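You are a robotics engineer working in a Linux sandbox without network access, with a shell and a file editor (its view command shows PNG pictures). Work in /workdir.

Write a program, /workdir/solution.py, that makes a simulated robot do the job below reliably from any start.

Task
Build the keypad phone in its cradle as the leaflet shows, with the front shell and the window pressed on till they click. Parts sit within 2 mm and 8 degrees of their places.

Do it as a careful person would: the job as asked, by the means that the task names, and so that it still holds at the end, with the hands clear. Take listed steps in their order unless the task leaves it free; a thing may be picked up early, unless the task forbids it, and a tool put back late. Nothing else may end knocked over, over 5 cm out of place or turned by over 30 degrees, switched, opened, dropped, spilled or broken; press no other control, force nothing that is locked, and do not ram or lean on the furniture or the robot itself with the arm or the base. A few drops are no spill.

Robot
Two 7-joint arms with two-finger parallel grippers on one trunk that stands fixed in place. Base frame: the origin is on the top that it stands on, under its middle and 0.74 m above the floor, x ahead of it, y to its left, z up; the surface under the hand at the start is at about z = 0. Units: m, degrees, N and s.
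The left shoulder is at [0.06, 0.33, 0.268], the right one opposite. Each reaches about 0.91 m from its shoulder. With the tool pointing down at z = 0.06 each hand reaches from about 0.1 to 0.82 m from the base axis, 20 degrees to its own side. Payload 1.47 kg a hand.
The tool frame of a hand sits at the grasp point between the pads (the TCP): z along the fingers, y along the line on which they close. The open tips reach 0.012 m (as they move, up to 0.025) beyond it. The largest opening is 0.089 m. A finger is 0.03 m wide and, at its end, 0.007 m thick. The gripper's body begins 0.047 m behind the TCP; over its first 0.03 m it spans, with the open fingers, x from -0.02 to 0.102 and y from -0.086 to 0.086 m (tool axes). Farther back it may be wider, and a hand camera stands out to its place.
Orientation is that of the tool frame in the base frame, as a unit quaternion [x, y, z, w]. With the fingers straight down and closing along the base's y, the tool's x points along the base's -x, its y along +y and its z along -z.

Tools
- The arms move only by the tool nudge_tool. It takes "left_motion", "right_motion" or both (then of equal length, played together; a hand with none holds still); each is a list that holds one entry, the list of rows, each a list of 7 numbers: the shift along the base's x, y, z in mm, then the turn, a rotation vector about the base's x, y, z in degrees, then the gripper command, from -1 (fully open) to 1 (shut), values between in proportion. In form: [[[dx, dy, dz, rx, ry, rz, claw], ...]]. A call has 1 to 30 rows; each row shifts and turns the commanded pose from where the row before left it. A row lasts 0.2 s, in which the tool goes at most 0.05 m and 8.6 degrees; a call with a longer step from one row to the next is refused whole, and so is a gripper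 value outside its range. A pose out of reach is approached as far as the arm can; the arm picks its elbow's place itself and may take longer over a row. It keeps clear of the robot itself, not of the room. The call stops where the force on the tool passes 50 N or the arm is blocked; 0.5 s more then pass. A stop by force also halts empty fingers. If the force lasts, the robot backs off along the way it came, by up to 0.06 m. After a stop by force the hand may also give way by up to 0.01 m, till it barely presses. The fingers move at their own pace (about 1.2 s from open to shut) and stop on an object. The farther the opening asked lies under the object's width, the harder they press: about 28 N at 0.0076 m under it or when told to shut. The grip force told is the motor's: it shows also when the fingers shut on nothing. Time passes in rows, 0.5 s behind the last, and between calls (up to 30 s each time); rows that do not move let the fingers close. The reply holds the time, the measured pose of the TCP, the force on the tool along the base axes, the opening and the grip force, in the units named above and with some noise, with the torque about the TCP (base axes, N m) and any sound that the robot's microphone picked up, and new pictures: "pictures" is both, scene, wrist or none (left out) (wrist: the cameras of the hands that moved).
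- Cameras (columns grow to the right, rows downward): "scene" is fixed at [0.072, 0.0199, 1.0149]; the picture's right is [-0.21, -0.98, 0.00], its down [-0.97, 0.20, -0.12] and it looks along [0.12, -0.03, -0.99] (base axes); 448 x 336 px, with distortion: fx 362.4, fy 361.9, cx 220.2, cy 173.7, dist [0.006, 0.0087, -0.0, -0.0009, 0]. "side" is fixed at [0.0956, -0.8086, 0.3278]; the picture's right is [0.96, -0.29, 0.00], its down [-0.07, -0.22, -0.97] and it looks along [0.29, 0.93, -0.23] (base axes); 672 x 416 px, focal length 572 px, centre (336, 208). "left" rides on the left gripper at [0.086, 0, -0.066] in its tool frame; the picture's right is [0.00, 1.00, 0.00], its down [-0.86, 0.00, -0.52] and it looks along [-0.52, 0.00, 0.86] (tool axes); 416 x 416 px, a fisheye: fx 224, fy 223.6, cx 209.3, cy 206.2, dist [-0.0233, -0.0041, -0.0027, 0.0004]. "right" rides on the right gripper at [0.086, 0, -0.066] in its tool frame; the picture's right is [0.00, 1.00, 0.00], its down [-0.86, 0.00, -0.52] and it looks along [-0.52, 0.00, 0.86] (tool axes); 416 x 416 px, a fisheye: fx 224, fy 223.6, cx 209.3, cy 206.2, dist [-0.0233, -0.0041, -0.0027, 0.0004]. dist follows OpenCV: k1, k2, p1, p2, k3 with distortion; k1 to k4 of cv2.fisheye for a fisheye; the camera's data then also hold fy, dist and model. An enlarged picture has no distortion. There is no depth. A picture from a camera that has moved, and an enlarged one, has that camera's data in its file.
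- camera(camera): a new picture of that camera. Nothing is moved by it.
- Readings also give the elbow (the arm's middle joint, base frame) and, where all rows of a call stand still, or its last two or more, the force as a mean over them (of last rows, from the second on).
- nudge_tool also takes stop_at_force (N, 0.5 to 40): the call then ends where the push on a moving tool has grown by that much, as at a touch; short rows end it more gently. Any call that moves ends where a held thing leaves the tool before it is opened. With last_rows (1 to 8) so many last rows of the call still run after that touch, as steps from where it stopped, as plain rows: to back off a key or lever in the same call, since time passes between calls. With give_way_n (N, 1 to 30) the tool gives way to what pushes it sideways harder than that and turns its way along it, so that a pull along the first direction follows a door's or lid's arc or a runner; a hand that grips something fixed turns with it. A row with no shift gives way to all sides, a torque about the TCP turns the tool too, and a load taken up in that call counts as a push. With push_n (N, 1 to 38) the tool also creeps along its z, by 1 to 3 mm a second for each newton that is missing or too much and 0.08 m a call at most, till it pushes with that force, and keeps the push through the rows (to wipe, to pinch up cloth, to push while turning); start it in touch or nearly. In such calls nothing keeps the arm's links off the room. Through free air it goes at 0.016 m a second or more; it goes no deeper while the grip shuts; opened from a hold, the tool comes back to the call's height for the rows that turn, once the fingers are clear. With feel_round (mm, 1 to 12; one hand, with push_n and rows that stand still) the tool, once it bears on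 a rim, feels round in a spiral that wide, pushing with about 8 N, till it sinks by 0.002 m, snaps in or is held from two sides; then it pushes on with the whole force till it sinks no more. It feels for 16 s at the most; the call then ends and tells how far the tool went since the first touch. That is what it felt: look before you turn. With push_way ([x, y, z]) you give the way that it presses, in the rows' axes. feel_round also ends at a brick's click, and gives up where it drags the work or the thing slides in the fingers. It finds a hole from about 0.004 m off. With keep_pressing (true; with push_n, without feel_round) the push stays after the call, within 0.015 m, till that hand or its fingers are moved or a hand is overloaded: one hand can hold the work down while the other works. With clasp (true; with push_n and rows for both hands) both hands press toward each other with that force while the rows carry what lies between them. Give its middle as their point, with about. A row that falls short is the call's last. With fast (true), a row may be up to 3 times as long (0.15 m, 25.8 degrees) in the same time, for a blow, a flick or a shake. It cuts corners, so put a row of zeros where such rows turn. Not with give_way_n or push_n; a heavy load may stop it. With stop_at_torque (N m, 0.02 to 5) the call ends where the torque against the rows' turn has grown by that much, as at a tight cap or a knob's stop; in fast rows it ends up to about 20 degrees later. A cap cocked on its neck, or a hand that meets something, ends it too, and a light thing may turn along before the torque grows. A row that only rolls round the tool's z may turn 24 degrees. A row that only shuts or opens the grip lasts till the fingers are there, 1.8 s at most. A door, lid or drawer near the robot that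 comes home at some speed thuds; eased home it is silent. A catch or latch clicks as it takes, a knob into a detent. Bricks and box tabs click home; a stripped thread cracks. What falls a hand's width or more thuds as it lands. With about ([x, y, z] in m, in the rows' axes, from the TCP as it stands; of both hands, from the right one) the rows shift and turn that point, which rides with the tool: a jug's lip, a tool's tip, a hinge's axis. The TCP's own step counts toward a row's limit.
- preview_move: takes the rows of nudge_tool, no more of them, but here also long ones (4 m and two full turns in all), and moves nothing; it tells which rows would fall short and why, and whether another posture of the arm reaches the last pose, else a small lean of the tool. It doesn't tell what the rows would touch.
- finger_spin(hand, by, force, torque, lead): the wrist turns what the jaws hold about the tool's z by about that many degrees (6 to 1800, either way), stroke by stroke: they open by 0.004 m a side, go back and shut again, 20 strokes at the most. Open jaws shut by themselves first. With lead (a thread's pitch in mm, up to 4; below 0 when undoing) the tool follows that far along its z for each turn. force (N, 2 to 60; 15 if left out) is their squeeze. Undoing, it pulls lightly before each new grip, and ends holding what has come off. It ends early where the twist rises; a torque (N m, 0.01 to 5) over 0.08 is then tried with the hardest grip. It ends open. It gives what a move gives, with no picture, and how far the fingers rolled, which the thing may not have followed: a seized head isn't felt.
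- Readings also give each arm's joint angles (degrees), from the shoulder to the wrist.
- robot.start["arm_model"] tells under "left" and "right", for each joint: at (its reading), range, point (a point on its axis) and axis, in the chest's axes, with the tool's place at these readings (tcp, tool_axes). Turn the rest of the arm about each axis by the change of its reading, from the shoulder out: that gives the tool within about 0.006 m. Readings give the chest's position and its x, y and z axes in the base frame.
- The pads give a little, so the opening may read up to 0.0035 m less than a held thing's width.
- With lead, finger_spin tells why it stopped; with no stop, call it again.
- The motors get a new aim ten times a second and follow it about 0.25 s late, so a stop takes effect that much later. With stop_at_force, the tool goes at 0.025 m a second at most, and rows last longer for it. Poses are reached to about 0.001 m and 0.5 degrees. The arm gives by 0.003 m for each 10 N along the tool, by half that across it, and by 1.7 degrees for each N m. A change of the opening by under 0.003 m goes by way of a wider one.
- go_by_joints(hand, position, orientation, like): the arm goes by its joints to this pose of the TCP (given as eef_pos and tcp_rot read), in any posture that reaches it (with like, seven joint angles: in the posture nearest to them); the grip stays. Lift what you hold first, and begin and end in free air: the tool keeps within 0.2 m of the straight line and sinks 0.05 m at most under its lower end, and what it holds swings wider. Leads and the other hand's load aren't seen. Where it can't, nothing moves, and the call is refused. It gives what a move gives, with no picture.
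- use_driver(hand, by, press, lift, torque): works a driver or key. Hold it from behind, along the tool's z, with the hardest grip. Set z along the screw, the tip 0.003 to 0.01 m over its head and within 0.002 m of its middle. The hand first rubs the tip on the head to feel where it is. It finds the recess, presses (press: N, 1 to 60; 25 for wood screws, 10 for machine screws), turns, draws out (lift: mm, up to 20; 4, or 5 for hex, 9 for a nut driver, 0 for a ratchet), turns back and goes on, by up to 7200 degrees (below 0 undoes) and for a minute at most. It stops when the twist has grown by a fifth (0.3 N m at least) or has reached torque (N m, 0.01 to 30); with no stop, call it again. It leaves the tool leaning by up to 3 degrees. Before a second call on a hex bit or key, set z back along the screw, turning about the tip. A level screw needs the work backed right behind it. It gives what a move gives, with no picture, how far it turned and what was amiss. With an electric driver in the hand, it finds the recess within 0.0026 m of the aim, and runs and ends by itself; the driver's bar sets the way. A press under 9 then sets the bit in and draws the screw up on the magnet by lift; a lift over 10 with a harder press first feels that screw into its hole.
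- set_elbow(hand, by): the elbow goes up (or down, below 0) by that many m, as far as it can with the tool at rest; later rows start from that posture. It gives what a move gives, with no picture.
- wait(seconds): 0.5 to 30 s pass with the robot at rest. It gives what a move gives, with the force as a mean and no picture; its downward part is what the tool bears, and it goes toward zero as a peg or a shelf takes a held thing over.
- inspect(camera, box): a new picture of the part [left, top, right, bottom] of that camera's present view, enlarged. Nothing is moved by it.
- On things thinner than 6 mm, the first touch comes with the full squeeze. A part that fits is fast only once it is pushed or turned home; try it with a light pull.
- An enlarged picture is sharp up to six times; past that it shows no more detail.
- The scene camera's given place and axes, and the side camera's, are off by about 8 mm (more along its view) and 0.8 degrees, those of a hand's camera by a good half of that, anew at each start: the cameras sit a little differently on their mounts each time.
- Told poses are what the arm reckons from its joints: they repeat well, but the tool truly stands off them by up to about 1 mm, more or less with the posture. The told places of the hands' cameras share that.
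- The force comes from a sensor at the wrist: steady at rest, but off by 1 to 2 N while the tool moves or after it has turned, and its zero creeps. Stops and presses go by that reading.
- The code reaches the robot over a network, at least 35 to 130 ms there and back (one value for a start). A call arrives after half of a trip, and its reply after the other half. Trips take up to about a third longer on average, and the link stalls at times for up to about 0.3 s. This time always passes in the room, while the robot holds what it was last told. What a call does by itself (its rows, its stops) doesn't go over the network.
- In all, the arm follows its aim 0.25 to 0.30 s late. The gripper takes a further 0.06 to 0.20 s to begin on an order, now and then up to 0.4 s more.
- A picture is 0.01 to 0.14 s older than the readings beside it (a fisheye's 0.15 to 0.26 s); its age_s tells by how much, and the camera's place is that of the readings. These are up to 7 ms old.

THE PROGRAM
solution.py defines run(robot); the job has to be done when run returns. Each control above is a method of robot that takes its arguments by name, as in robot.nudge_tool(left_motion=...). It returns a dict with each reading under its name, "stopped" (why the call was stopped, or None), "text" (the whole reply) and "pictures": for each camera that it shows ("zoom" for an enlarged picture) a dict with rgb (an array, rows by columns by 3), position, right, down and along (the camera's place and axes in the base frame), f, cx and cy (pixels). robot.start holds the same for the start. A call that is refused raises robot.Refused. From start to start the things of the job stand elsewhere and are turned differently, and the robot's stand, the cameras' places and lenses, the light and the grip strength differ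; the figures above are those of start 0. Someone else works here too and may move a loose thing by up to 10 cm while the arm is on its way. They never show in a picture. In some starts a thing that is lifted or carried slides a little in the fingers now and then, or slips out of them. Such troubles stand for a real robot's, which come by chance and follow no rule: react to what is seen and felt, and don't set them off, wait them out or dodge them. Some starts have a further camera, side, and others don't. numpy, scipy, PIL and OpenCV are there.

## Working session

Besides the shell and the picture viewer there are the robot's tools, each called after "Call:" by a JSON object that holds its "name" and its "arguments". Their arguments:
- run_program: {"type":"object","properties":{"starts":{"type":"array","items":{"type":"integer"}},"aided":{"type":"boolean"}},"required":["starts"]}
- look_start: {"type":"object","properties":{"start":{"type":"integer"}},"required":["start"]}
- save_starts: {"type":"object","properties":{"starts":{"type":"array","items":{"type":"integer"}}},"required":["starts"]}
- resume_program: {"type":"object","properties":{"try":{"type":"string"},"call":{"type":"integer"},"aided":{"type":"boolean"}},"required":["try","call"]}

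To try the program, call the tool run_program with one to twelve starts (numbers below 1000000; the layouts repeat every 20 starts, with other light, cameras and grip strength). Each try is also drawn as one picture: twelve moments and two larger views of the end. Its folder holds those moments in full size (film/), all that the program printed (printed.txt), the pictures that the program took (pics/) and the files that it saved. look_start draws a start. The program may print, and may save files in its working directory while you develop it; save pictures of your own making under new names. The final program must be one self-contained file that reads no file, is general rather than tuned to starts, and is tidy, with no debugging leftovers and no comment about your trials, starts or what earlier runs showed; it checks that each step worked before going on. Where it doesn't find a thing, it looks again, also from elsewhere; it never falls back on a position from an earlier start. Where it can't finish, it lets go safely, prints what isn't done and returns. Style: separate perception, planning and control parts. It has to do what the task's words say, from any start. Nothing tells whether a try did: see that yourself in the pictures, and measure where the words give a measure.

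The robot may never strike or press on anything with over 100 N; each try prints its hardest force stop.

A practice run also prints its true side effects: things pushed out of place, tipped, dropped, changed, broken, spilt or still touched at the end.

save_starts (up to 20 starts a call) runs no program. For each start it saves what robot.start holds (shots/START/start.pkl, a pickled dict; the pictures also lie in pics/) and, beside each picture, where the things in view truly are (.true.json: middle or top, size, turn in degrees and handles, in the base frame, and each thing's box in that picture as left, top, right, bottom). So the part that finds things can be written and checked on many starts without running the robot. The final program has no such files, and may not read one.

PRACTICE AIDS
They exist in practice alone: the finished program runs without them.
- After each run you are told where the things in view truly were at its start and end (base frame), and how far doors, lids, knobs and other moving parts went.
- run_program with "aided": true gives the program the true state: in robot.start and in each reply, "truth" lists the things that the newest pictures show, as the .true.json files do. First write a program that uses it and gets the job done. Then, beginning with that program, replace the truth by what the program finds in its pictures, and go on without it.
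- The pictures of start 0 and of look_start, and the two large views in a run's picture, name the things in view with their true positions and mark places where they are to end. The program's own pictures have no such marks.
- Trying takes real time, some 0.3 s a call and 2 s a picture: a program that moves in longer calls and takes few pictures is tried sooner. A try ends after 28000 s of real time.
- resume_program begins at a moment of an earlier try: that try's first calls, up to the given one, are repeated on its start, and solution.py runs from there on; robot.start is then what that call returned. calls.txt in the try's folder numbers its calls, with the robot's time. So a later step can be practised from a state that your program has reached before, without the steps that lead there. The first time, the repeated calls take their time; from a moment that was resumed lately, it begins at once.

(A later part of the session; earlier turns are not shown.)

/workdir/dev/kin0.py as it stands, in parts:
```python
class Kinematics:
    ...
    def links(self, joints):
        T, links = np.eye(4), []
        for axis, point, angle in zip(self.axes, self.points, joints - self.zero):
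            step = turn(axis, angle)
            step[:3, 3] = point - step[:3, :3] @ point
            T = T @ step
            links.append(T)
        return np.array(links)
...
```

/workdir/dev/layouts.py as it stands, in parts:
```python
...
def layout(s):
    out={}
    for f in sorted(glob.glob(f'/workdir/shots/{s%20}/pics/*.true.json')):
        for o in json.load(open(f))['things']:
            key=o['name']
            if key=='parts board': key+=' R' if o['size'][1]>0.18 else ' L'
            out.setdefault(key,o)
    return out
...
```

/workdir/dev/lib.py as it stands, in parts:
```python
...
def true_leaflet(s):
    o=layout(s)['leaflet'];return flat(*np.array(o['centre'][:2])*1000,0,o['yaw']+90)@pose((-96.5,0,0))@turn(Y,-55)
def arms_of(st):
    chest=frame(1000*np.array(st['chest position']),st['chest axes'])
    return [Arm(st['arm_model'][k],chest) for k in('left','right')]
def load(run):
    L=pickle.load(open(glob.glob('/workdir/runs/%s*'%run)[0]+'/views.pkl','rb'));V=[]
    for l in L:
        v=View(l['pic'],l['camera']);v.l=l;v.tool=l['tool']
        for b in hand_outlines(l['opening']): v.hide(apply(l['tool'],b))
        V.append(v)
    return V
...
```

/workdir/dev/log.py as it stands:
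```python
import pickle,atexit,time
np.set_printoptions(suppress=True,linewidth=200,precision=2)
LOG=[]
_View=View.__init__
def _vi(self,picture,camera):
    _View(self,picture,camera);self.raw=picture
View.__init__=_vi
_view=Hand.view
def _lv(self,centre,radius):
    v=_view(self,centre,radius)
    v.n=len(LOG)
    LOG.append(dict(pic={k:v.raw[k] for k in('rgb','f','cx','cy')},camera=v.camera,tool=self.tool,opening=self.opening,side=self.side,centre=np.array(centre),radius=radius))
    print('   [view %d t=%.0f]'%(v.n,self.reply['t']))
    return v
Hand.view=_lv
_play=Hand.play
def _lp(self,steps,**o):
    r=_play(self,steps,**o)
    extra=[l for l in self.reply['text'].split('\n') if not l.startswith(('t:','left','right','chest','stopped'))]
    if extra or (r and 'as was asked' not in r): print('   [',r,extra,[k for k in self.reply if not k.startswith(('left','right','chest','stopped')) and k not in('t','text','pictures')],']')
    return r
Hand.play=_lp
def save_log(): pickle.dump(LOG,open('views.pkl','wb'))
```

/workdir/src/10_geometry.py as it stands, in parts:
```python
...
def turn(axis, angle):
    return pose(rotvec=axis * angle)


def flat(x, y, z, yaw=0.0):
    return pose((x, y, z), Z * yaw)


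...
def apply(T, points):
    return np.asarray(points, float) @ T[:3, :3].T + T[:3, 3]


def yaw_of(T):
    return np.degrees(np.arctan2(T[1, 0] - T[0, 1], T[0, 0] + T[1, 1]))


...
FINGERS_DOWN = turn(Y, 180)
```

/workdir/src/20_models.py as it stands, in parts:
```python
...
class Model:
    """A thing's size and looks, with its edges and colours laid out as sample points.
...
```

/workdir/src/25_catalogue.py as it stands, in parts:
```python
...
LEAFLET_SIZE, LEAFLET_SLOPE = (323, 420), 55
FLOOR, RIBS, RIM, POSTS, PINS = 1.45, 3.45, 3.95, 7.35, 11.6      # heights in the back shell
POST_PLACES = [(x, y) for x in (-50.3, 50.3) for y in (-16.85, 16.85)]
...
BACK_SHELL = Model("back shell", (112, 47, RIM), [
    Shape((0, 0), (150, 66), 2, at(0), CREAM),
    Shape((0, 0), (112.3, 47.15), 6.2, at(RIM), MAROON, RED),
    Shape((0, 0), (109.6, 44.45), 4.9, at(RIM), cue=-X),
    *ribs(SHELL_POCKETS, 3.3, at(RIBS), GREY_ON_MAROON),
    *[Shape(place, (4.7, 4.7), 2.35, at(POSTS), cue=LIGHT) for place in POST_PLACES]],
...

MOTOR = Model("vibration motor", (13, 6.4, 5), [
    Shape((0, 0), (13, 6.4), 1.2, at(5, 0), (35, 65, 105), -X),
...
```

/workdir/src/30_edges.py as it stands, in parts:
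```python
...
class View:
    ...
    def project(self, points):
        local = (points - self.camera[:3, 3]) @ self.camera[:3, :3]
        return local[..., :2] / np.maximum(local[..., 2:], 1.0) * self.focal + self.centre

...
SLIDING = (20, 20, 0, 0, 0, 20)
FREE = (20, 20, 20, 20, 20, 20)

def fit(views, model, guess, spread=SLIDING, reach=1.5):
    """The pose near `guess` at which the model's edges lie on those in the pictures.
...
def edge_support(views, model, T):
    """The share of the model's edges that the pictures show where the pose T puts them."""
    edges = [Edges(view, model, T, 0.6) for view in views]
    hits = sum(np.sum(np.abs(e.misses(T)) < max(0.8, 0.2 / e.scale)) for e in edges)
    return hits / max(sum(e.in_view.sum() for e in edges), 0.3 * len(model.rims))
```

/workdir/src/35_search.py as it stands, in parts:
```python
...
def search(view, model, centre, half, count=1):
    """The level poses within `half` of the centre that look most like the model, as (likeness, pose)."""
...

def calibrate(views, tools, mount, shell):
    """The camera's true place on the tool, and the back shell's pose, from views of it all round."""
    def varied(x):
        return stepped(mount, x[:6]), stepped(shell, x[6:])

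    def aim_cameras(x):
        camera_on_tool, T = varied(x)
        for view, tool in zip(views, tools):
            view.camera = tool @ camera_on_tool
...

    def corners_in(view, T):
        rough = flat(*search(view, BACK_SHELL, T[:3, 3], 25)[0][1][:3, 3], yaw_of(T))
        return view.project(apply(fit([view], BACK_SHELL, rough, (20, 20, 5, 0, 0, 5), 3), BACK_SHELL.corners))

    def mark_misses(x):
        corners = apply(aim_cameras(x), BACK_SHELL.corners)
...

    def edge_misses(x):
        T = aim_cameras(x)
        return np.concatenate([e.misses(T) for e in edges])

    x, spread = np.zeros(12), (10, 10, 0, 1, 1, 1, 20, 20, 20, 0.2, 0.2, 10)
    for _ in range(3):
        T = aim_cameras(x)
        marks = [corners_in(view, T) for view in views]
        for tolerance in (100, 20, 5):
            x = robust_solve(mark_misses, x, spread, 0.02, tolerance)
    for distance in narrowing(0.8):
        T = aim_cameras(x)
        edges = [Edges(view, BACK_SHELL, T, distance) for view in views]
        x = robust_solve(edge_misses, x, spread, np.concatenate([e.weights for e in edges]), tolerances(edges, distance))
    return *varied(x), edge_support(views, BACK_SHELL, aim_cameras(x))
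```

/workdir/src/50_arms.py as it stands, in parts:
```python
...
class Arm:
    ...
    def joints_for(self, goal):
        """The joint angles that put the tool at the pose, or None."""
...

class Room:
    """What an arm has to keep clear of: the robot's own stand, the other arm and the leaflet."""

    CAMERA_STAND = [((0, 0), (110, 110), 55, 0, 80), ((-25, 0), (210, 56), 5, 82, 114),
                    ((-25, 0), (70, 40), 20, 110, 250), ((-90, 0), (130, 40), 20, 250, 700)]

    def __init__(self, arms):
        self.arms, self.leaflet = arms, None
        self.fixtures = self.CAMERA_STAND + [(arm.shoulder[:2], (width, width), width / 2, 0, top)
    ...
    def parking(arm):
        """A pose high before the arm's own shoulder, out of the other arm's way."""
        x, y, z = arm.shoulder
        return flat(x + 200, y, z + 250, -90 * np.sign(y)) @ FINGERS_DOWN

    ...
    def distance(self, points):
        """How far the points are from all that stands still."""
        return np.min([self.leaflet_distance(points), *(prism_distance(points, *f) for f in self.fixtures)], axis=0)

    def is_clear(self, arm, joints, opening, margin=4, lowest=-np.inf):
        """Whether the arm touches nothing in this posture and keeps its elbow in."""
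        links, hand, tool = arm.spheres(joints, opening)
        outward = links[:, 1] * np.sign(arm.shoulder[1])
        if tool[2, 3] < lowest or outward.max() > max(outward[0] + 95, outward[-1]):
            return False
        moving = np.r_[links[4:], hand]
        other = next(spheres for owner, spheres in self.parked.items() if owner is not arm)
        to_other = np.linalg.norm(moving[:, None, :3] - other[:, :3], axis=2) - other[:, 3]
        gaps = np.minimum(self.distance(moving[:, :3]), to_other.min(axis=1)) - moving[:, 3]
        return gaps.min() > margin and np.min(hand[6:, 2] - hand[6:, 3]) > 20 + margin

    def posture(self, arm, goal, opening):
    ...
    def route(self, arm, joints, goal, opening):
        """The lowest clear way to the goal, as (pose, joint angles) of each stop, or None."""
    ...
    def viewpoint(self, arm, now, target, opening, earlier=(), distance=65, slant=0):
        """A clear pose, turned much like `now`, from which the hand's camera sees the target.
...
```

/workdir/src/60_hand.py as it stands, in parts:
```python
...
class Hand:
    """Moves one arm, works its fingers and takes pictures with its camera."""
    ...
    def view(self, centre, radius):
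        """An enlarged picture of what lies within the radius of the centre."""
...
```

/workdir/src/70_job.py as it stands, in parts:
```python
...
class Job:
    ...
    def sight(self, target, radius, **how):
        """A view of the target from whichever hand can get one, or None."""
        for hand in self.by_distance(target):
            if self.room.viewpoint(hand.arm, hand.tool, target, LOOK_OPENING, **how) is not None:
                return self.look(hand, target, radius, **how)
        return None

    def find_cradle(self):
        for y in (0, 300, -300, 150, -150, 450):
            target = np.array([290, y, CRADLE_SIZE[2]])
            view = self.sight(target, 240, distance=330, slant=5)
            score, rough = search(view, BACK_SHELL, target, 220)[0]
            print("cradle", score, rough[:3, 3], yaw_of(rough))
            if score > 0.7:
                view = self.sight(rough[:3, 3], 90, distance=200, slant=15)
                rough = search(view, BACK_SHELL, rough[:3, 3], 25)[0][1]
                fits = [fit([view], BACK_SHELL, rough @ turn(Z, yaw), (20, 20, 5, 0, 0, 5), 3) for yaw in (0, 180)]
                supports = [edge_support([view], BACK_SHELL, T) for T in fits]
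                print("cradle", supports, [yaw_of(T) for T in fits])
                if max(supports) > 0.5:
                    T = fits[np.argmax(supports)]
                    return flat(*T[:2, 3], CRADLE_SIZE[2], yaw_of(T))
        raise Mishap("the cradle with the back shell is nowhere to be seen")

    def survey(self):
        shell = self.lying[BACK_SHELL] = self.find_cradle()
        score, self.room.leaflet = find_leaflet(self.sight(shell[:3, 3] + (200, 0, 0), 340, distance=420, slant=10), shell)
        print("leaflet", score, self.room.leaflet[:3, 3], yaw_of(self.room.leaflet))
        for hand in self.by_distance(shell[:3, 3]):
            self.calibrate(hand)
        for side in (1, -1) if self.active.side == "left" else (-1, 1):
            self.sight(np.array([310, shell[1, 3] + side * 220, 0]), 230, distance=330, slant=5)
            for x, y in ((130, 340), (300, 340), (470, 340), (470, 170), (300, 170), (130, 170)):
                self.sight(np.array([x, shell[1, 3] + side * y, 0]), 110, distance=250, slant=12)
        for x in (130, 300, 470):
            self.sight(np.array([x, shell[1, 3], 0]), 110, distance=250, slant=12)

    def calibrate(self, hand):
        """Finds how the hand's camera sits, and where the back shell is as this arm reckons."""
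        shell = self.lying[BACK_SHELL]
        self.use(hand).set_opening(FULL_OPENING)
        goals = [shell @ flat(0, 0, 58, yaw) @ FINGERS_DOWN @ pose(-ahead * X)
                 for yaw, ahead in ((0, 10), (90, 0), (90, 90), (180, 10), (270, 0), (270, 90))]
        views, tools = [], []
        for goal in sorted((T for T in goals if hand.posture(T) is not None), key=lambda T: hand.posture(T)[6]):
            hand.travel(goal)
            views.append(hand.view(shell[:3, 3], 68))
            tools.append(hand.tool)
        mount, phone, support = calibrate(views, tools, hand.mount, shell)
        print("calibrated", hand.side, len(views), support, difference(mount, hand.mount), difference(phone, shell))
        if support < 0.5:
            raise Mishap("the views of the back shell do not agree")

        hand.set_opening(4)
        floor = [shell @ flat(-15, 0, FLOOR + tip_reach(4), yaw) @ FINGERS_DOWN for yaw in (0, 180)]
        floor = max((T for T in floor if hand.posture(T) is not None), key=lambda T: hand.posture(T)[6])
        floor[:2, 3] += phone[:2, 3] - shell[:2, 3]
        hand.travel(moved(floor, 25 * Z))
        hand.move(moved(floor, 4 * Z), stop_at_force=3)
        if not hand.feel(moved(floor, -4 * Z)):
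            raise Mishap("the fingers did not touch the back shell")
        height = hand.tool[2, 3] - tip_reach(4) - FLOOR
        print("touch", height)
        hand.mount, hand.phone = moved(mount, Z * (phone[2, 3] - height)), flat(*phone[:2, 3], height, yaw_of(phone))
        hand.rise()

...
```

View /workdir/v/a.png

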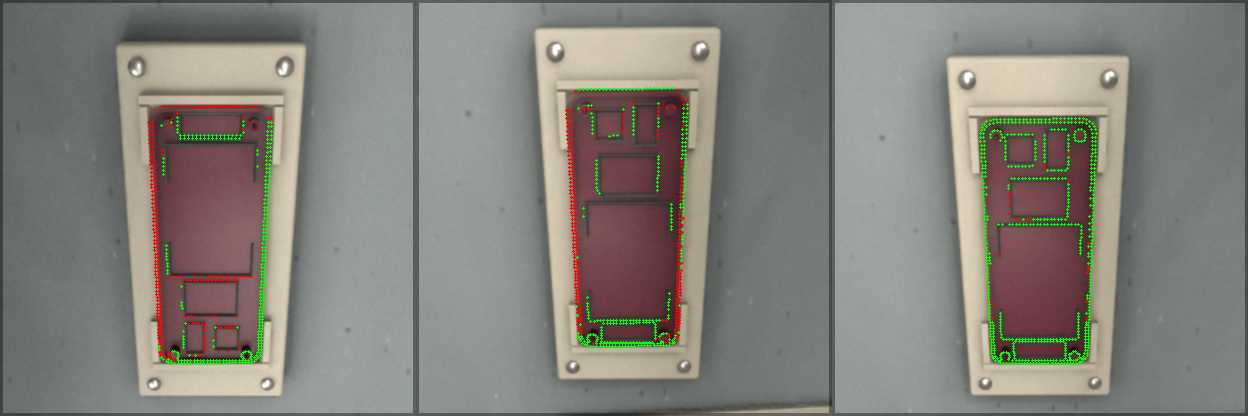

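```bash
cd /workdir && cat > /tmp/a.py <<'E'
exec(open('/workdir/dev/lib.py').read())
st=pickle.load(open(f'/workdir/shots/0/start.pkl','rb'));A=arms_of(st);a=A[0]
print(a.low,a.high)
for z in(25,63,150,250,330,518):
    print(z,[ (r,None if (q:=a.joints_for(flat(60+r,330,z,0)@turn(Z,90)@FINGERS_DOWN)) is None else (round(q[1]),round(q[3]))) for r in(120,140,160,180,200,230,260)])
for s in range(20):
    L=layout(s);st=pickle.load(open(f'/workdir/shots/{s}/start.pkl','rb'));A=arms_of(st)
    out=[]
    for n,o in L.items():
        p=np.array(o['centre'])*1000
        d=[np.linalg.norm(p[:2]-a.shoulder[:2]) for a in A]
        if min(d)<190 and 'board ' not in n and 'bracket' not in n: out.append('%s %d,%d r=%d/%d'%(n[:9],p[0],p[1],*d))
    print(s,' | '.join(out))
E
python3 /tmp/a.py
```

```text
[-171. -112. -171.    1. -171.   10. -171.] [171. 114. 171. 177. 171. 135. 171.]
25 [(120, None), (140, None), (160, None), (180, None), (200, None), (230, None), (260, (-12, 171))]
63 [(120, None), (140, None), (160, None), (180, None), (200, None), (230, (-31, 176)), (260, (-22, 170))]
150 [(120, None), (140, None), (160, None), (180, (-65, 175)), (200, (-58, 172)), (230, (-47, 168)), (260, (-38, 163))]
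250 [(120, (-81, 162)), (140, (-76, 161)), (160, (-70, 160)), (180, (-65, 158)), (200, (-59, 157)), (230, (-52, 153)), (260, (-44, 150))]
330 [(120, (-72, 146)), (140, (-68, 145)), (160, (-64, 145)), (180, (-60, 143)), (200, (-56, 142)), (230, (-49, 139)), (260, (-43, 136))]
518 [(120, (-49, 103)), (140, (-46, 102)), (160, (-44, 101)), (180, (-41, 100)), (200, (-38, 99)), (230, (-33, 97)), (260, (-29, 94))]
0 antenna b 173,205 r=168/546 | key mat 210,-256 r=604/167
1 grey batt 188,224 r=166/568
2 
3 loudspeak 144,179 r=172/515
4 loudspeak 200,303 r=142/648 | vibration 249,349 r=189/704
5 camera mo 195,271 r=147/616
6 key mat 149,-205 r=542/153
7 small dis 214,-314 r=662/154
8 
9 loudspeak 159,253 r=125/591 | key mat 174,-248 r=589/140
10 grey batt 149,223 r=139/560 | key mat 130,-188 r=522/158
11 key mat 224,-352 r=701/165 | small dis 222,-267 r=618/173 | earpiece 102,-197 r=528/139
12 key mat 246,-334 r=689/186
13 antenna b 190,337 r=130/679 | camera mo 156,253 r=123/590
14 key mat 170,-196 r=537/173
15 key mat 249,-318 r=674/189
16 key mat 176,-299 r=639/120 | small dis 176,-214 r=556/164
17 vibration 227,373 r=172/722
18 key mat 193,-260 r=604/150
19 loudspeak 136,240 r=117/575
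```

```bash
cd /workdir && python3 - <<'E'
import re
def sub(f,a,b):
    s=open(f).read();assert s.count(a)==1,(f,a,s.count(a));open(f,'w').write(s.replace(a,b))
sub('src/25_catalogue.py','''MOTOR = Model(''','''SHELL_OUTLINE = Model("back shell", BACK_SHELL.size, BACK_SHELL.shapes[:2])

MOTOR = Model(''')
sub('src/35_search.py','''def calibrate(views''','''def fit_shell(view, near):
    """The back shell's pose in one view of it, turned like the pose `near`."""
    T = flat(*search(view, BACK_SHELL, near[:3, 3], 25)[0][1][:3, 3], yaw_of(near))
    return fit([view], BACK_SHELL, fit([view], SHELL_OUTLINE, T, LEVEL, 5), LEVEL, 0.6)


def calibrate(views''')
sub('src/35_search.py','''    def corners_in(view, T):
        rough = flat(*search(view, BACK_SHELL, T[:3, 3], 25)[0][1][:3, 3], yaw_of(T))
        return view.project(apply(fit([view], BACK_SHELL, rough, (20, 20, 5, 0, 0, 5), 3), BACK_SHELL.corners))

''','')
sub('src/35_search.py','marks = [corners_in(view, T) for view in views]','marks = [view.project(apply(fit_shell(view, T), BACK_SHELL.corners)) for view in views]')
sub('src/30_edges.py','FREE = (','LEVEL = (20, 20, 20, 0, 0, 20)\nFREE = (')
sub('src/70_job.py','''                rough = search(view, BACK_SHELL, rough[:3, 3], 25)[0][1]
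                fits = [fit([view], BACK_SHELL, rough @ turn(Z, yaw), (20, 20, 5, 0, 0, 5), 3) for yaw in (0, 180)]
''','''                fits = [fit_shell(view, rough @ turn(Z, yaw)) for yaw in (0, 180)]
''')
sub('src/50_arms.py','''        to_other = np.linalg.norm(moving[:, None, :3] - other[:, :3], axis=2) - other[:, 3]
        gaps = np.minimum(self.distance(moving[:, :3]), to_other.min(axis=1)) - moving[:, 3]
        return gaps.min() > margin and np.min(hand[6:, 2] - hand[6:, 3]) > 20 + margin
''','''        return margin < min(np.min(self.distance(moving[:, :3]) - moving[:, 3]), sphere_gap(moving, other),
                            sphere_gap(hand, links[:3]), np.min(hand[6:, 2] - hand[6:, 3]) - 20)
''')
sub('src/50_arms.py','''class Room:''','''def sphere_gap(some, others):
    return np.min(np.linalg.norm(some[:, None, :3] - others[:, :3], axis=2) - some[:, None, 3] - others[:, 3])


class Room:''')
s=open('src/70_job.py').read()
a=s.index('        for side in (1, -1) if self.active.side');b=s.index('    def calibrate(self')
s=s[:a]+'''        for side in (1, 0, -1) if self.active.side == "left" else (-1, 0, 1):
            middle = np.array([300, shell[1, 3] + side * 260, 0])
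            self.sight(middle, 240, distance=340, slant=10)
            for x, y in itertools.product((-160, 0, 160), (-65, 65)):
                self.active.view(middle + (x, y, 0), 100)

'''+s[b:]
open('src/70_job.py','w').write(s)
E
cat >> dev/log.py <<'E'
_swing=Hand.swing
def _ls(self,goal,joints):
    try: _swing(self,goal,joints)
    except Mishap as e:
        print('   [swing',e,self.joints,'->',joints,goal[:3,3],']');raise
Hand.swing=_ls
E
cat > /tmp/a.py <<'E'
exec(open('/workdir/dev/lib.py').read())
for run,s,cy,ks in(('012_start40',0,20,(1,3,5,7,9)),('012_start38',18,20,(1,3,6)),('012_start22',2,120,(1,3)),('012_start25',5,20,(1,3,6))):
    V=load(run)
    for k in ks:
        v=V[k];rough=search(v,BACK_SHELL,v.l['centre'],25)[0][1]
        print(run,k,[(round(yaw_of(T),1),T[2,3].round(1),edge_support([v],BACK_SHELL,T).round(2)) for T in[fit_shell(v,rough@turn(Z,y+3)) for y in(0,180)]])
for s in(0,2,17,4,11):
    st=pickle.load(open(f'/workdir/shots/{s}/start.pkl','rb'));A=arms_of(st);R=Room(A);R.leaflet=true_leaflet(s);cy=layout(s)['back shell']['centre'][1]*1000
    for y in(-260,0,260):
      for a in A:
        g=R.viewpoint(a,R.parking(a),np.array([300,cy+y,0.]),60,distance=340,slant=10)
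        print(s,cy+y,None if g is None else (g[:3,3],g[:3,0],len(R.route(a,a.joints_for(R.parking(a)),g,60) or [])))
E
python3 /tmp/a.py; python3 dev/build.py log t1
```

```text
012_start40 1 [(np.float64(90.0), np.float64(12.3), np.float64(0.58)), (np.float64(-89.9), np.float64(12.5), np.float64(0.7))]
012_start40 3 [(np.float64(93.9), np.float64(-51.9), np.float64(0.13)), (np.float64(-86.7), np.float64(-52.2), np.float64(0.15))]
012_start40 5 [(np.float64(90.3), np.float64(9.4), np.float64(0.14)), (np.float64(-89.7), np.float64(9.7), np.float64(0.14))]
012_start40 7 [(np.float64(90.3), np.float64(1.7), np.float64(0.55)), (np.float64(-89.7), np.float64(1.7), np.float64(0.8))]
012_start40 9 [(np.float64(90.3), np.float64(1.3), np.float64(0.52)), (np.float64(-89.7), np.float64(1.3), np.float64(0.79))]
012_start38 1 [(np.float64(89.7), np.float64(5.1), np.float64(0.55)), (np.float64(-90.3), np.float64(5.6), np.float64(0.65))]
012_start38 3 [(np.float64(79.4), np.float64(-51.3), np.float64(0.24)), (np.float64(-100.5), np.float64(-51.2), np.float64(0.22))]
012_start38 6 [(np.float64(90.1), np.float64(6.8), np.float64(0.55)), (np.float64(-89.9), np.float64(6.8), np.float64(0.79))]
012_start22 1 [(np.float64(90.3), np.float64(12.9), np.float64(0.53)), (np.float64(-89.7), np.float64(13.1), np.float64(0.61))]
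012_start22 3 [(np.float64(90.3), np.float64(12.8), np.float64(0.54)), (np.float64(-89.7), np.float64(13.1), np.float64(0.63))]
012_start25 1 [(np.float64(90.5), np.float64(12.5), np.float64(0.51)), (np.float64(-89.5), np.float64(12.8), np.float64(0.62))]
012_start25 3 [(np.float64(117.3), np.float64(14.7), np.float64(0.15)), (np.float64(-63.6), np.float64(7.3), np.float64(0.14))]
012_start25 6 [(np.float64(89.4), np.float64(8.7), np.float64(0.61)), (np.float64(-90.6), np.float64(8.6), np.float64(0.9))]
0 -240.0 (array([ 300.  , -263.08,  358.18]), array([-0.  ,  0.97, -0.26]), 1)
0 -240.0 (array([ 300., -240.,  340.]), array([-0., -1., -0.]), 1)
0 20.0 (array([300.,  20., 340.]), array([-0.,  1., -0.]), 1)
0 20.0 (array([300.,  20., 340.]), array([-0., -1., -0.]), 1)
0 280.0 (array([300., 280., 340.]), array([-0.,  1., -0.]), 1)
0 280.0 (array([300.  , 274.11, 350.41]), array([-0.  , -0.97, -0.26]), 1)
2 -140.0 (array([ 300., -140.,  340.]), array([-0.,  1., -0.]), 1)
2 -140.0 (array([ 322.5 , -101.03,  340.  ]), array([-0.5 , -0.87, -0.  ]), 1)
2 120.0 (array([300.,  75., 340.]), array([-0.,  1., -0.]), 1)
2 120.0 (array([300., 120., 340.]), array([-0., -1., -0.]), 1)
2 380.0 (array([300., 380., 340.]), array([-0.,  1., -0.]), 1)
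2 380.0 (array([300.  , 292.  , 328.41]), array([-0.  , -0.97, -0.26]), 1)
17 60.0 (array([300.,  60., 340.]), array([-0.,  1., -0.]), 1)
17 60.0 (array([300.,  60., 340.]), array([-0., -1., -0.]), 1)
17 320.0 (array([300., 320., 340.]), array([-0.,  1., -0.]), 1)
17 320.0 (array([300.  , 275.47, 340.06]), array([-0.  , -0.97, -0.26]), 1)
17 580.0 (array([300., 580., 340.]), array([-0.,  1., -0.]), 1)
17 580.0 (array([300.  , 361.45, 260.46]), array([-0.  ,  0.77,  0.64]), 1)
4 -240.0 (array([ 300.  , -263.08,  358.18]), array([-0.  ,  0.97, -0.26]), 1)
4 -240.0 (array([ 300., -240.,  340.]), array([-0., -1., -0.]), 1)
4 20.0 (array([300.,  20., 340.]), array([-0.,  1., -0.]), 1)
4 20.0 (array([300.,  20., 340.]), array([-0., -1., -0.]), 1)
4 280.0 (array([300., 280., 340.]), array([-0.,  1., -0.]), 1)
4 280.0 (array([300.  , 274.11, 350.41]), array([-0.  , -0.97, -0.26]), 1)
11 -340.0 (array([ 322.27, -301.43,  340.06]), array([ 0.48,  0.84, -0.26]), 1)
11 -340.0 (array([ 300., -340.,  340.]), array([-0., -1., -0.]), 1)
11 -80.0 (array([300., -80., 340.]), array([-0.,  1., -0.]), 1)
11 -80.0 (array([300., -80., 340.]), array([-0., -1., -0.]), 1)
11 180.0 (array([322.5 , 141.03, 340.  ]), array([-0.5 ,  0.87, -0.  ]), 1)
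11 180.0 (array([300., 180., 340.]), array([-0., -1., -0.]), 1)
```

Call:
{"name": "run_program", "arguments": {"starts": [22,38,40,25], "aided": true}}

```text
start 22: the program ran to its end; ended at 726 s after 487 calls; force stops 0; side effects: none; picture: runs/013_start22/film.png
truly, at the start (base frame, m): antenna block middle [0.212, 0.087, 0.003], turned 8.0 degrees; loudspeaker middle [0.415, 0.213, 0.003], turned 120.0 degrees; camera module middle [0.311, 0.231, 0.003], turned -140.0 degrees; vibration motor middle [0.348, 0.01, 0.003], turned -134.0 degrees; grey battery middle [0.219, 0.152, 0.003], turned 95.0 degrees; main board middle [0.292, 0.37, 0.013], turned -78.0 degrees; key mat middle [0.258, -0.193, 0.015], turned -65.0 degrees; small display middle [0.222, -0.116, 0.014], turned -65.0 degrees; earpiece middle [0.233, 0.04, 0.002], turned 60.0 degrees; front shell middle [0.355, -0.105, 0.011], turned -65.0 degrees; display window middle [0.282, -0.094, 0.013], turned -65.0 degrees; leaflet middle [0.559, 0.106, 0.133], turned -85.0 degrees; parts board middle [0.297, -0.131, 0.006], turned -65.0 degrees; back shell middle [0.293, 0.12, 0.018], turned -90.0 degrees; parts board middle [0.245, 0.36, 0.006], turned -78.0 degrees; connector bracket middle [0.365, -0.349, 0.007], turned -90.0 degrees
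truly, at the end (base frame, m): antenna block middle [0.24, 0.096, 0.003], turned 4.0 degrees; loudspeaker middle [0.388, 0.167, 0.003], turned 111.0 degrees; vibration motor middle [0.326, 0.024, 0.003], turned 131.0 degrees; grey battery middle [0.291, 0.14, 0.021], turned -92.0 degrees; main board middle [0.322, 0.204, 0.012], turned -65.0 degrees; key mat middle [0.293, 0.147, 0.027], turned -90.0 degrees; small display middle [0.291, 0.093, 0.018], turned -91.0 degrees; earpiece middle [0.294, 0.068, 0.017], turned -91.0 degrees; front shell middle [0.153, 0.14, 0.006], turned -65.0 degrees; display window middle [0.29, -0.05, 0.006], turned -74.0 degrees; back shell middle [0.293, 0.12, 0.018], turned -90.0 degrees; parts board middle [0.297, -0.131, 0.006], turned -65.0 degrees; leaflet middle [0.559, 0.106, 0.133], turned -85.0 degrees; parts board middle [0.245, 0.36, 0.006], turned -78.0 degrees
[0.1, -0.1, 0.6]
settled [-0.27 -0.64  4.46  0.12  0.13  0.14]
down (0.9, 0) True [ 0.23 -0.84  3.56  0.04  0.05  0.14] 0 [0.0, -0.1, 0.8]
settled [0.23 0.86 4.16 0.04 0.05 0.06]
down (-0.9, 0) True [0.43 0.56 3.46 0.04 0.05 0.14] 0 [0.0, -0.2, 0.7]
settled [-0.77  0.26  4.06  0.04  0.05  0.14]
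down (0, 0.8) True [-0.57 -0.24  3.46  0.04  0.05  0.14] 0 [0.1, 0.1, 0.9]
settled [ 0.73  0.26  3.76  0.2  -0.27  0.14]
down (0, -0.8) True [ 0.83  0.26  3.66  0.2  -0.27  0.14] 0 [0.0, -0.1, 0.6]
settled [-0.27  0.16  3.66 -0.12  0.05  0.14]
down (0, 0) True [-0.07  0.06  3.46 -0.12  0.05  0.14] 0 [0.0, 0.0, 0.8]
   [view 77 t=610]
   [view 78 t=612]
measured key mat left 0.44 0.9 [293.15 146.47  23.33] -90.1 6.1
result [-1.4  -0.1   2.45  0.08 -6.09  0.02] 6.0927423431671235
===== front shell 688.0092823505402
   [view 79 t=620]
   [view 80 t=623]
measured front shell right 0.51 0.56 [ 355.39 -103.79    4.7 ] -65.4 3.8
plan right 7.0 47.0 0.0 [ 0.   -0.33 16.58] 3.7613043062218026 False
pick False [ 0.03  0.08 -0.07 -0.13  0.22  0.21] 46.800000000000004 14.2 [-0.1, -0.2, 0.1]
   [view 81 t=654]
   [view 82 t=657]
measured front shell right 0.38 0.29 [150.14 140.81  -6.03] -65.8 9.9
   [view 83 t=663]
refound 0.5139294 [153.49 147.49   0.  ]
   [view 84 t=667]
   [view 85 t=671]
measured front shell right 0.4 0.27 [153.2  142.78  -5.08] 116.2 8.2
   [view 86 t=677]
refound 0.52230346 [153.49 147.49   0.  ]
   [view 87 t=681]
   [view 88 t=684]
measured front shell right 0.4 0.26 [153.37 142.74  -5.63] 116.2 8.1
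   [view 89 t=689]
refound 0.51204497 [151.32 147.49   0.  ]
===== display window 773.4581153392792
   [view 90 t=694]
   [view 91 t=697]
measured display window right 0.81 0.69 [282.71 -93.35  13.04] 114.6 0.3
plan right 1.4 38.0 0.6000000000000001 [-0.    0.   21.54] 0.0 True
pick False [-0.41  0.15 -0.14  0.03  0.25 -0.21] 38.4 13.9 [0.0, 0.0, 0.3]
   [swing the right arm was stopped: stopped (right hand): the held thing left the tool; the commanded pose is now the measured one [ 55.3   7.1   0.4 137.4  -0.2  35.7  27.8] -> [ 61.5   17.03   0.   124.04  -0.4   38.94 -28.42] [293.09  98.06  68.17] ]
the right arm was stopped: stopped (right hand): the held thing left the tool; the commanded pose is now the measured one
   [view 92 t=719]
   [view 93 t=722]
measured display window right 0.38 0.19 [310.49  26.32   8.71] -0.1 4.9
   [view 94 t=726]
refound 0.6842831 [286.07  92.24  13.01]
FAIL display window no hand can take the display window where it lies

start 38: the program ran to its end; ended at 612 s after 424 calls; force stops 0; side effects: none; picture: runs/013_start38/film.png
truly, at the start (base frame, m): loudspeaker middle [0.221, 0.096, 0.003], turned 63.0 degrees; grey battery middle [0.377, -0.016, 0.003], turned -116.0 degrees; main board middle [0.278, 0.24, 0.013], turned -100.0 degrees; key mat middle [0.193, -0.26, 0.015], turned -88.0 degrees; small display middle [0.191, -0.175, 0.014], turned -88.0 degrees; front shell middle [0.317, -0.217, 0.011], turned -88.0 degrees; display window middle [0.255, -0.178, 0.013], turned -88.0 degrees; leaflet middle [0.58, 0.122, 0.133], turned -93.0 degrees; parts board middle [0.254, -0.218, 0.006], turned -88.0 degrees; back shell middle [0.293, 0.02, 0.018], turned -90.0 degrees; parts board middle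 [0.231, 0.249, 0.006], turned -100.0 degrees; connector bracket middle [0.365, -0.449, 0.007], turned -90.0 degrees
truly, at the end (base frame, m): loudspeaker middle [0.292, -0.004, 0.016], turned -91.0 degrees; vibration motor middle [0.371, 0.181, 0.003], turned 0.0 degrees; grey battery middle [0.293, 0.035, 0.016], turned -91.0 degrees; main board middle [0.293, 0.02, 0.021], turned -90.0 degrees; key mat middle [0.293, 0.045, 0.024], turned -90.0 degrees; small display middle [0.293, -0.001, 0.023], turned -90.0 degrees; earpiece middle [0.425, 0.001, 0.002], turned 27.0 degrees; front shell middle [0.293, 0.02, 0.022], turned -90.0 degrees; display window middle [0.293, -0.002, 0.028], turned 90.0 degrees; back shell middle [0.293, 0.02, 0.018], turned -90.0 degrees; parts board middle [0.254, -0.218, 0.006], turned -88.0 degrees; parts board middle [0.231, 0.249, 0.006], turned -100.0 degrees; leaflet middle [0.58, 0.122, 0.133], turned -93.0 degrees
ew 72 t=486]
   [view 73 t=488]
measured display window right 0.88 0.95 [ 254.32 -178.37   13.03] 91.6 0.1
plan right 1.4 38.0 0.6000000000000001 [ 0.    0.   21.54] 0.0 True
pick False [0.38 0.87 1.84 0.08 0.08 0.05] 34.0 0.8 [-0.7, 0.0, 3.6]
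the display window did not stay in the fingers
   [view 74 t=508]
   [view 75 t=511]
measured display window right 0.68 0.71 [ 253.99 -178.37   12.52] -88.4 0.4
plan right 1.4 38.0 0.6000000000000001 [ 0.   -0.   21.54] 0.0 True
pick False [ 0.41  0.26  1.66  0.   -0.16 -0.09] 34.4 2.0 [-0.8, -0.2, 3.7]
the display window did not stay in the fingers
   [view 76 t=531]
   [view 77 t=534]
measured display window right 0.89 0.97 [ 256.34 -177.97   12.  ] 91.5 0.9
plan right 1.4 38.0 0.6000000000000001 [ 0.    0.   21.54] 0.0 True
pick False [ 0.16  0.2  -0.31 -0.08  0.08 -0.32] 38.0 9.9 [0.1, 0.1, 0.0]
   [view 78 t=554]
in hand [-0.16 -0.01 -0.   -0.24  2.16  0.31] 0.5747663551401869 [ 0.57 -0.   -0.77 -0.68  3.13  0.13]
settled [-0.3  -0.15  4.71  0.21  0.09 -0.04]
down (0, 0) True [-0.3  -0.25  2.31  0.21  0.09 -0.04] 0.6000000000000001 [-0.4, -0.4, 0.7]
settled [-0.3   1.05  4.41 -0.27 -0.07 -0.03]
down (0.9, 0) True [-0.1   0.95  2.31 -0.35 -0.15 -0.03] 0.6000000000000001 [0.1, -0.5, 1.0]
settled [-0.1  -0.95  4.41  0.13  0.17 -0.04]
down (-0.9, 0) True [ 0.1  -0.85  2.31  0.13  0.17 -0.04] 0.6000000000000001 [0.1, -0.1, 0.7]
settled [ 0.9  -0.15  4.51 -0.35 -0.15 -0.03]
down (0, 0.8) True [ 0.7  -0.15  2.21 -0.35 -0.15 -0.03] 0.6000000000000001 [-0.2, -0.2, 0.4]
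settled [-0.7   0.15  4.71  0.13  0.17 -0.04]
down (0, -0.8) True [-0.8   0.25  2.21  0.13  0.17 -0.04] 0.6000000000000001 [-0.1, 0.1, 0.7]
settled [-0.4   0.15  3.81 -0.03  0.01 -0.03]
down (0, 0) True [ 0.4   0.45  2.21 -0.03 -0.15 -0.03] 0.6000000000000001 [-0.2, -0.7, 1.0]
   [view 79 t=587]
   [view 80 t=590]
measured display window right 0.67 0.35 [283.43   4.04  -1.6 ] -90.5 5.7
   [ stopped in row 10 (right hand): the force on the tool changed by as much as was asked; the commanded pose now lies on the row's line, as far along as the tool got ['heard: snap'] ['heard', 'truth'] ]
press 0 3 [ 0.14 -0.2   0.34  0.08 -0.08  0.04] [-0.2, 0.0, 0.9]
press 0 10 [ 0.24 -0.1   0.24  0.   -0.16  0.04] [-0.4, -0.4, 1.9]
press 0 20 [ 3.74  1.3   0.44  0.16 -0.16 -0.13] [0.6, 0.1, 1.8]
press 0 30 [ 3.04  1.7  -0.66  0.41 -0.73 -0.21] [-0.6, -6.7, 25.2]
   [view 81 t=609]
   [view 82 t=612]
measured display window right 0.65 0.36 [283.51   0.89  17.66] 91.0 26.3

start 40: the program ran to its end; ended at 783 s after 527 calls; force stops 0; side effects: none; picture: runs/013_start40/film.png
truly, at the start (base frame, m): antenna block middle [0.173, 0.205, 0.008], turned -176.0 degrees; loudspeaker middle [0.439, 0.012, 0.003], turned 139.0 degrees; camera module middle [0.416, 0.05, 0.003], turned -154.0 degrees; vibration motor middle [0.365, 0.181, 0.003], turned 127.0 degrees; grey battery middle [0.296, 0.31, 0.006], turned -142.0 degrees; main board middle [0.293, 0.21, 0.013], turned -87.0 degrees; key mat middle [0.21, -0.256, 0.015], turned -105.0 degrees; small display middle [0.233, -0.174, 0.014], turned -105.0 degrees; earpiece middle [0.405, -0.031, 0.002], turned -145.0 degrees; front shell middle [0.341, -0.25, 0.011], turned -105.0 degrees; display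 window middle [0.293, -0.196, 0.013], turned -105.0 degrees; parts board middle [0.281, -0.234, 0.006], turned -105.0 degrees; leaflet middle [0.58, 0.022, 0.133], turned -86.0 degrees; parts board middle [0.245, 0.208, 0.006], turned -87.0 degrees; back shell middle [0.293, 0.02, 0.018], turned -90.0 degrees; connector bracket middle [0.365, -0.449, 0.007], turned -90.0 degrees
truly, at the end (base frame, m): antenna block middle [0.173, 0.205, 0.008], turned -177.0 degrees; loudspeaker middle [0.293, -0.004, 0.016], turned 89.0 degrees; camera module middle [0.301, -0.024, 0.016], turned 90.0 degrees; grey battery middle [0.288, 0.317, 0.005], turned -144.0 degrees; main board middle [0.293, 0.019, 0.021], turned -90.0 degrees; key mat middle [0.287, 0.044, 0.025], turned -89.0 degrees; small display middle [0.293, -0.003, 0.023], turned -90.0 degrees; earpiece middle [0.293, -0.029, 0.023], turned -91.0 degrees; front shell middle [0.341, -0.25, 0.011], turned -105.0 degrees; display window middle [0.293, -0.003, 0.026], turned 90.0 degrees; back shell middle [0.293, 0.02, 0.018], turned -90.0 degrees; parts board middle [0.245, 0.208, 0.006], turned -87.0 degrees; parts board middle [0.281, -0.234, 0.006], turned -105.0 degrees; leaflet middle [0.58, 0.022, 0.133], turned -86.0 degrees
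0) True [ 0.34  0.29  1.34  0.13 -0.2   0.09] 0 [-0.1, -0.3, 0.3]
settled [ 0.14 -1.01  4.34  0.13 -0.2   0.09]
down (-0.9, 0) True [ 0.14 -0.71  1.54  0.13 -0.2   0.09] 0 [-0.1, 0.0, 0.0]
settled [ 0.54  0.19  4.14  0.05  0.37 -0.4 ]
down (0, 0.8) True [ 0.84 -0.11  0.74  0.05  0.37 -0.4 ] 0 [0.3, 0.2, 1.1]
settled [-0.66 -0.01  4.24 -0.44 -0.13  0.08]
down (0, -0.8) True [-0.76 -0.21  2.04 -0.27 -0.12  0.09] 0 [-0.5, 0.0, 0.4]
settled [-0.36 -0.11  4.34 -0.44  0.36  0.08]
down (0, 0) True [-0.36 -0.11  1.34 -0.36  0.28  0.08] 0 [0.2, 0.1, 0.7]
   [view 85 t=676]
   [view 86 t=678]
measured key mat left 0.4 0.32 [299.85  59.44   3.78] -89.0 9.5
===== front shell 760.9637100696564
   [view 87 t=687]
   [view 88 t=690]
measured front shell right 0.57 0.3 [ 340.78 -247.53    1.86] -106.4 6.3
   [view 89 t=693]
refound 0.7816946 [ 343.17 -250.      5.  ]
   [view 90 t=696]
   [view 91 t=700]
measured front shell right 0.57 0.27 [ 342.88 -246.11   -3.13] -105.4 5.6
   [view 92 t=703]
refound 0.7799317 [ 343.17 -250.      5.  ]
   [view 93 t=707]
   [view 94 t=709]
measured front shell right 0.56 0.28 [ 343.05 -246.79   -2.95] -105.2 9.0
   [view 95 t=712]
refound 0.77497095 [ 343.17 -250.      5.  ]
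   [view 96 t=716]
   [view 97 t=718]
measured front shell right 0.56 0.31 [ 342.91 -245.87   -3.07] -105.5 6.2
   [view 98 t=722]
refound 0.77885544 [ 343.17 -250.      5.  ]
===== display window 810.1159157752991
   [view 99 t=726]
   [view 100 t=728]
measured display window right 0.58 0.97 [ 293.06 -195.62   12.62] 74.6 0.5
plan right 1.4 38.0 0.6000000000000001 [-0.    0.   21.54] 0.0 True
pick False [ 0.04  0.01 -0.26 -0.05  0.25 -0.09] 38.1 11.1 [-0.2, 0.0, 0.4]
   [view 101 t=746]
in hand [-0.3   0.2  -0.01  0.18 -0.41  0.17] 0.6944444444444444 [-1.55  0.44  1.39  0.45 -1.42  0.27]
settled [ 0.1  -0.29  4.65 -0.04 -0.15  0.07]
down (0, 0) False [ 0.1   0.61 -1.65 -0.04 -0.15  0.07] 0.6000000000000001 [0.0, 0.0, 0.7]
   [view 102 t=757]
   [view 103 t=760]
measured display window right 0.64 0.56 [288.5   -1.43  25.48] 90.0 0.2
before press [  -0.74   -4.56   -1.01   -0.     -0.   -179.94]
press 0 3 [ 0.55  0.67 -1.56 -0.   -0.16  0.22] [0.3, 0.1, 1.2]
press 0 10 [ 0.75  0.67 -1.76  0.24  0.08 -0.34] [0.0, 0.0, 2.6]
press 0 20 [ 1.45  1.87 -3.46  0.32 -0.32  0.14] [-0.8, -1.0, 17.7]
press 0 30 [ 1.45  2.37 -3.56  0.32 -0.49  0.14] [-0.7, -1.0, 18.0]
   [view 104 t=780]
   [view 105 t=783]
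measured display window right 0.68 0.48 [287.4   -2.89  25.24] 90.0 0.1

start 25: the program ran to its end; ended at 681 s after 482 calls; force stops 0; side effects: none; picture: runs/013_start25/film.png
truly, at the start (base frame, m): antenna block middle [0.252, 0.237, 0.008], turned 3.0 degrees; loudspeaker middle [0.298, 0.182, 0.007], turned -154.0 degrees; camera module middle [0.195, 0.271, 0.008], turned -169.0 degrees; vibration motor middle [0.143, 0.05, 0.003], turned 168.0 degrees; grey battery middle [0.379, -0.018, 0.003], turned -160.0 degrees; main board middle [0.316, 0.287, 0.013], turned -64.0 degrees; key mat middle [0.304, -0.297, 0.015], turned -58.0 degrees; small display middle [0.259, -0.225, 0.014], turned -58.0 degrees; earpiece middle [0.153, 0.021, 0.002], turned -67.0 degrees; front shell middle [0.389, -0.197, 0.011], turned -58.0 degrees; display window middle [0.316, -0.195, 0.013], turned -58.0 degrees; parts board middle [0.272, 0.266, 0.006], turned -64.0 degrees; back shell middle [0.293, 0.02, 0.018], turned -90.0 degrees; leaflet middle [0.611, -0.035, 0.133], turned -83.0 degrees; parts board middle [0.335, -0.23, 0.006], turned -58.0 degrees; connector bracket middle [0.365, -0.449, 0.007], turned -90.0 degrees
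truly, at the end (base frame, m): loudspeaker middle [0.293, -0.004, 0.016], turned 90.0 degrees; grey battery middle [0.293, 0.035, 0.016], turned -90.0 degrees; main board middle [0.293, 0.019, 0.021], turned -90.0 degrees; key mat middle [0.293, 0.045, 0.025], turned -90.0 degrees; small display middle [0.293, -0.002, 0.023], turned -90.0 degrees; front shell middle [0.389, -0.197, 0.011], turned -58.0 degrees; display window middle [0.317, -0.182, 0.013], turned -46.0 degrees; parts board middle [0.335, -0.23, 0.006], turned -58.0 degrees; back shell middle [0.293, 0.02, 0.018], turned -90.0 degrees; leaflet middle [0.611, -0.035, 0.133], turned -83.0 degrees; new screen middle [0.281, -0.515, 0.012], turned -90.0 degrees; parts board middle [0.323, -0.515, 0.006], turned -90.0 degrees; new battery middle [0.365, -0.517, 0.014], turned -90.0 degrees

measured key mat right 0.38 0.32 [301.45  57.56   1.99] 90.0 1.3
===== front shell 656.1471457481384
   [view 83 t=569]
   [view 84 t=571]
measured front shell right 0.61 0.34 [ 391.68 -196.13    1.01] -58.1 15.1
   [view 85 t=575]
refound 0.6748214 [ 391.17 -194.83    5.  ]
   [view 86 t=578]
   [view 87 t=582]
measured front shell right 0.66 0.3 [ 392.16 -196.44   -0.58] -58.2 17.3
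   [view 88 t=586]
refound 0.6710327 [ 391.17 -194.83    5.  ]
   [view 89 t=589]
   [view 90 t=591]
measured front shell right 0.66 0.32 [ 391.64 -196.06    0.95] -58.3 14.5
   [view 91 t=594]
refound 0.6724766 [ 391.17 -194.83    5.  ]
   [view 92 t=598]
   [view 93 t=601]
measured front shell right 0.66 0.31 [ 391.83 -196.26   -0.48] -58.2 17.2
   [view 94 t=605]
refound 0.6735769 [ 391.17 -194.83    5.  ]
===== display window 701.2878694534302
   [view 95 t=609]
   [view 96 t=611]
measured display window right 0.55 0.98 [ 315.66 -195.1    12.36] 121.8 0.4
plan right 1.3999999999999964 38.0 0.5999999999999965 [ 0.    0.   21.54] 0.0 True
pick False [-0.35  0.39  0.44  0.1  -0.06 -0.16] 37.400000000000006 10.1 [0.2, 0.2, 1.0]
   [swing the right arm was stopped: stopped (right hand): the held thing left the tool; the commanded pose is now the measured one [ 26.5 -14.6   3.2 163.7   1.6  30.9 -80.8] -> [ 54.57   3.66   0.   142.69  -0.    33.64 144.81] [292.66  -2.98  68.06] ]
the right arm was stopped: stopped (right hand): the held thing left the tool; the commanded pose is now the measured one
   [view 97 t=629]
   [view 98 t=631]
measured display window right 0.75 0.71 [ 315.83 -182.33   12.21] 134.3 0.2
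plan right 1.4000000000000035 38.0 0.6000000000000036 [ 0.   -0.   21.54] 0.0 True
pick True [ 0.07  0.14  3.07 -0.06  0.15 -0.1 ] 33.099999999999994 0.0 [0.2, 0.0, -0.1]
the display window did not stay in the fingers
   [view 99 t=650]
   [view 100 t=652]
measured display window right 0.63 1.0 [ 316.14 -182.52   12.52] 134.4 0.3
plan right 1.4000000000000035 38.0 0.6000000000000036 [ 0.   -0.   21.54] 0.0 True
pick True [-0.13  0.02  2.66  0.04  0.11 -0.2 ] 33.099999999999994 0.1 [-0.1, 0.1, -0.4]
the display window did not stay in the fingers
   [view 101 t=668]
   [view 102 t=670]
measured display window right 0.62 1.0 [ 315.99 -182.75   12.58] 134.4 0.3
plan right 1.3999999999999964 38.0 0.5999999999999965 [-0.    0.   21.54] 0.0 True
pick True [ 0.31  0.25  2.49  0.04  0.11 -0.19] 33.099999999999994 0.0 [0.0, 0.2, 0.0]
the display window did not stay in the fingers
```

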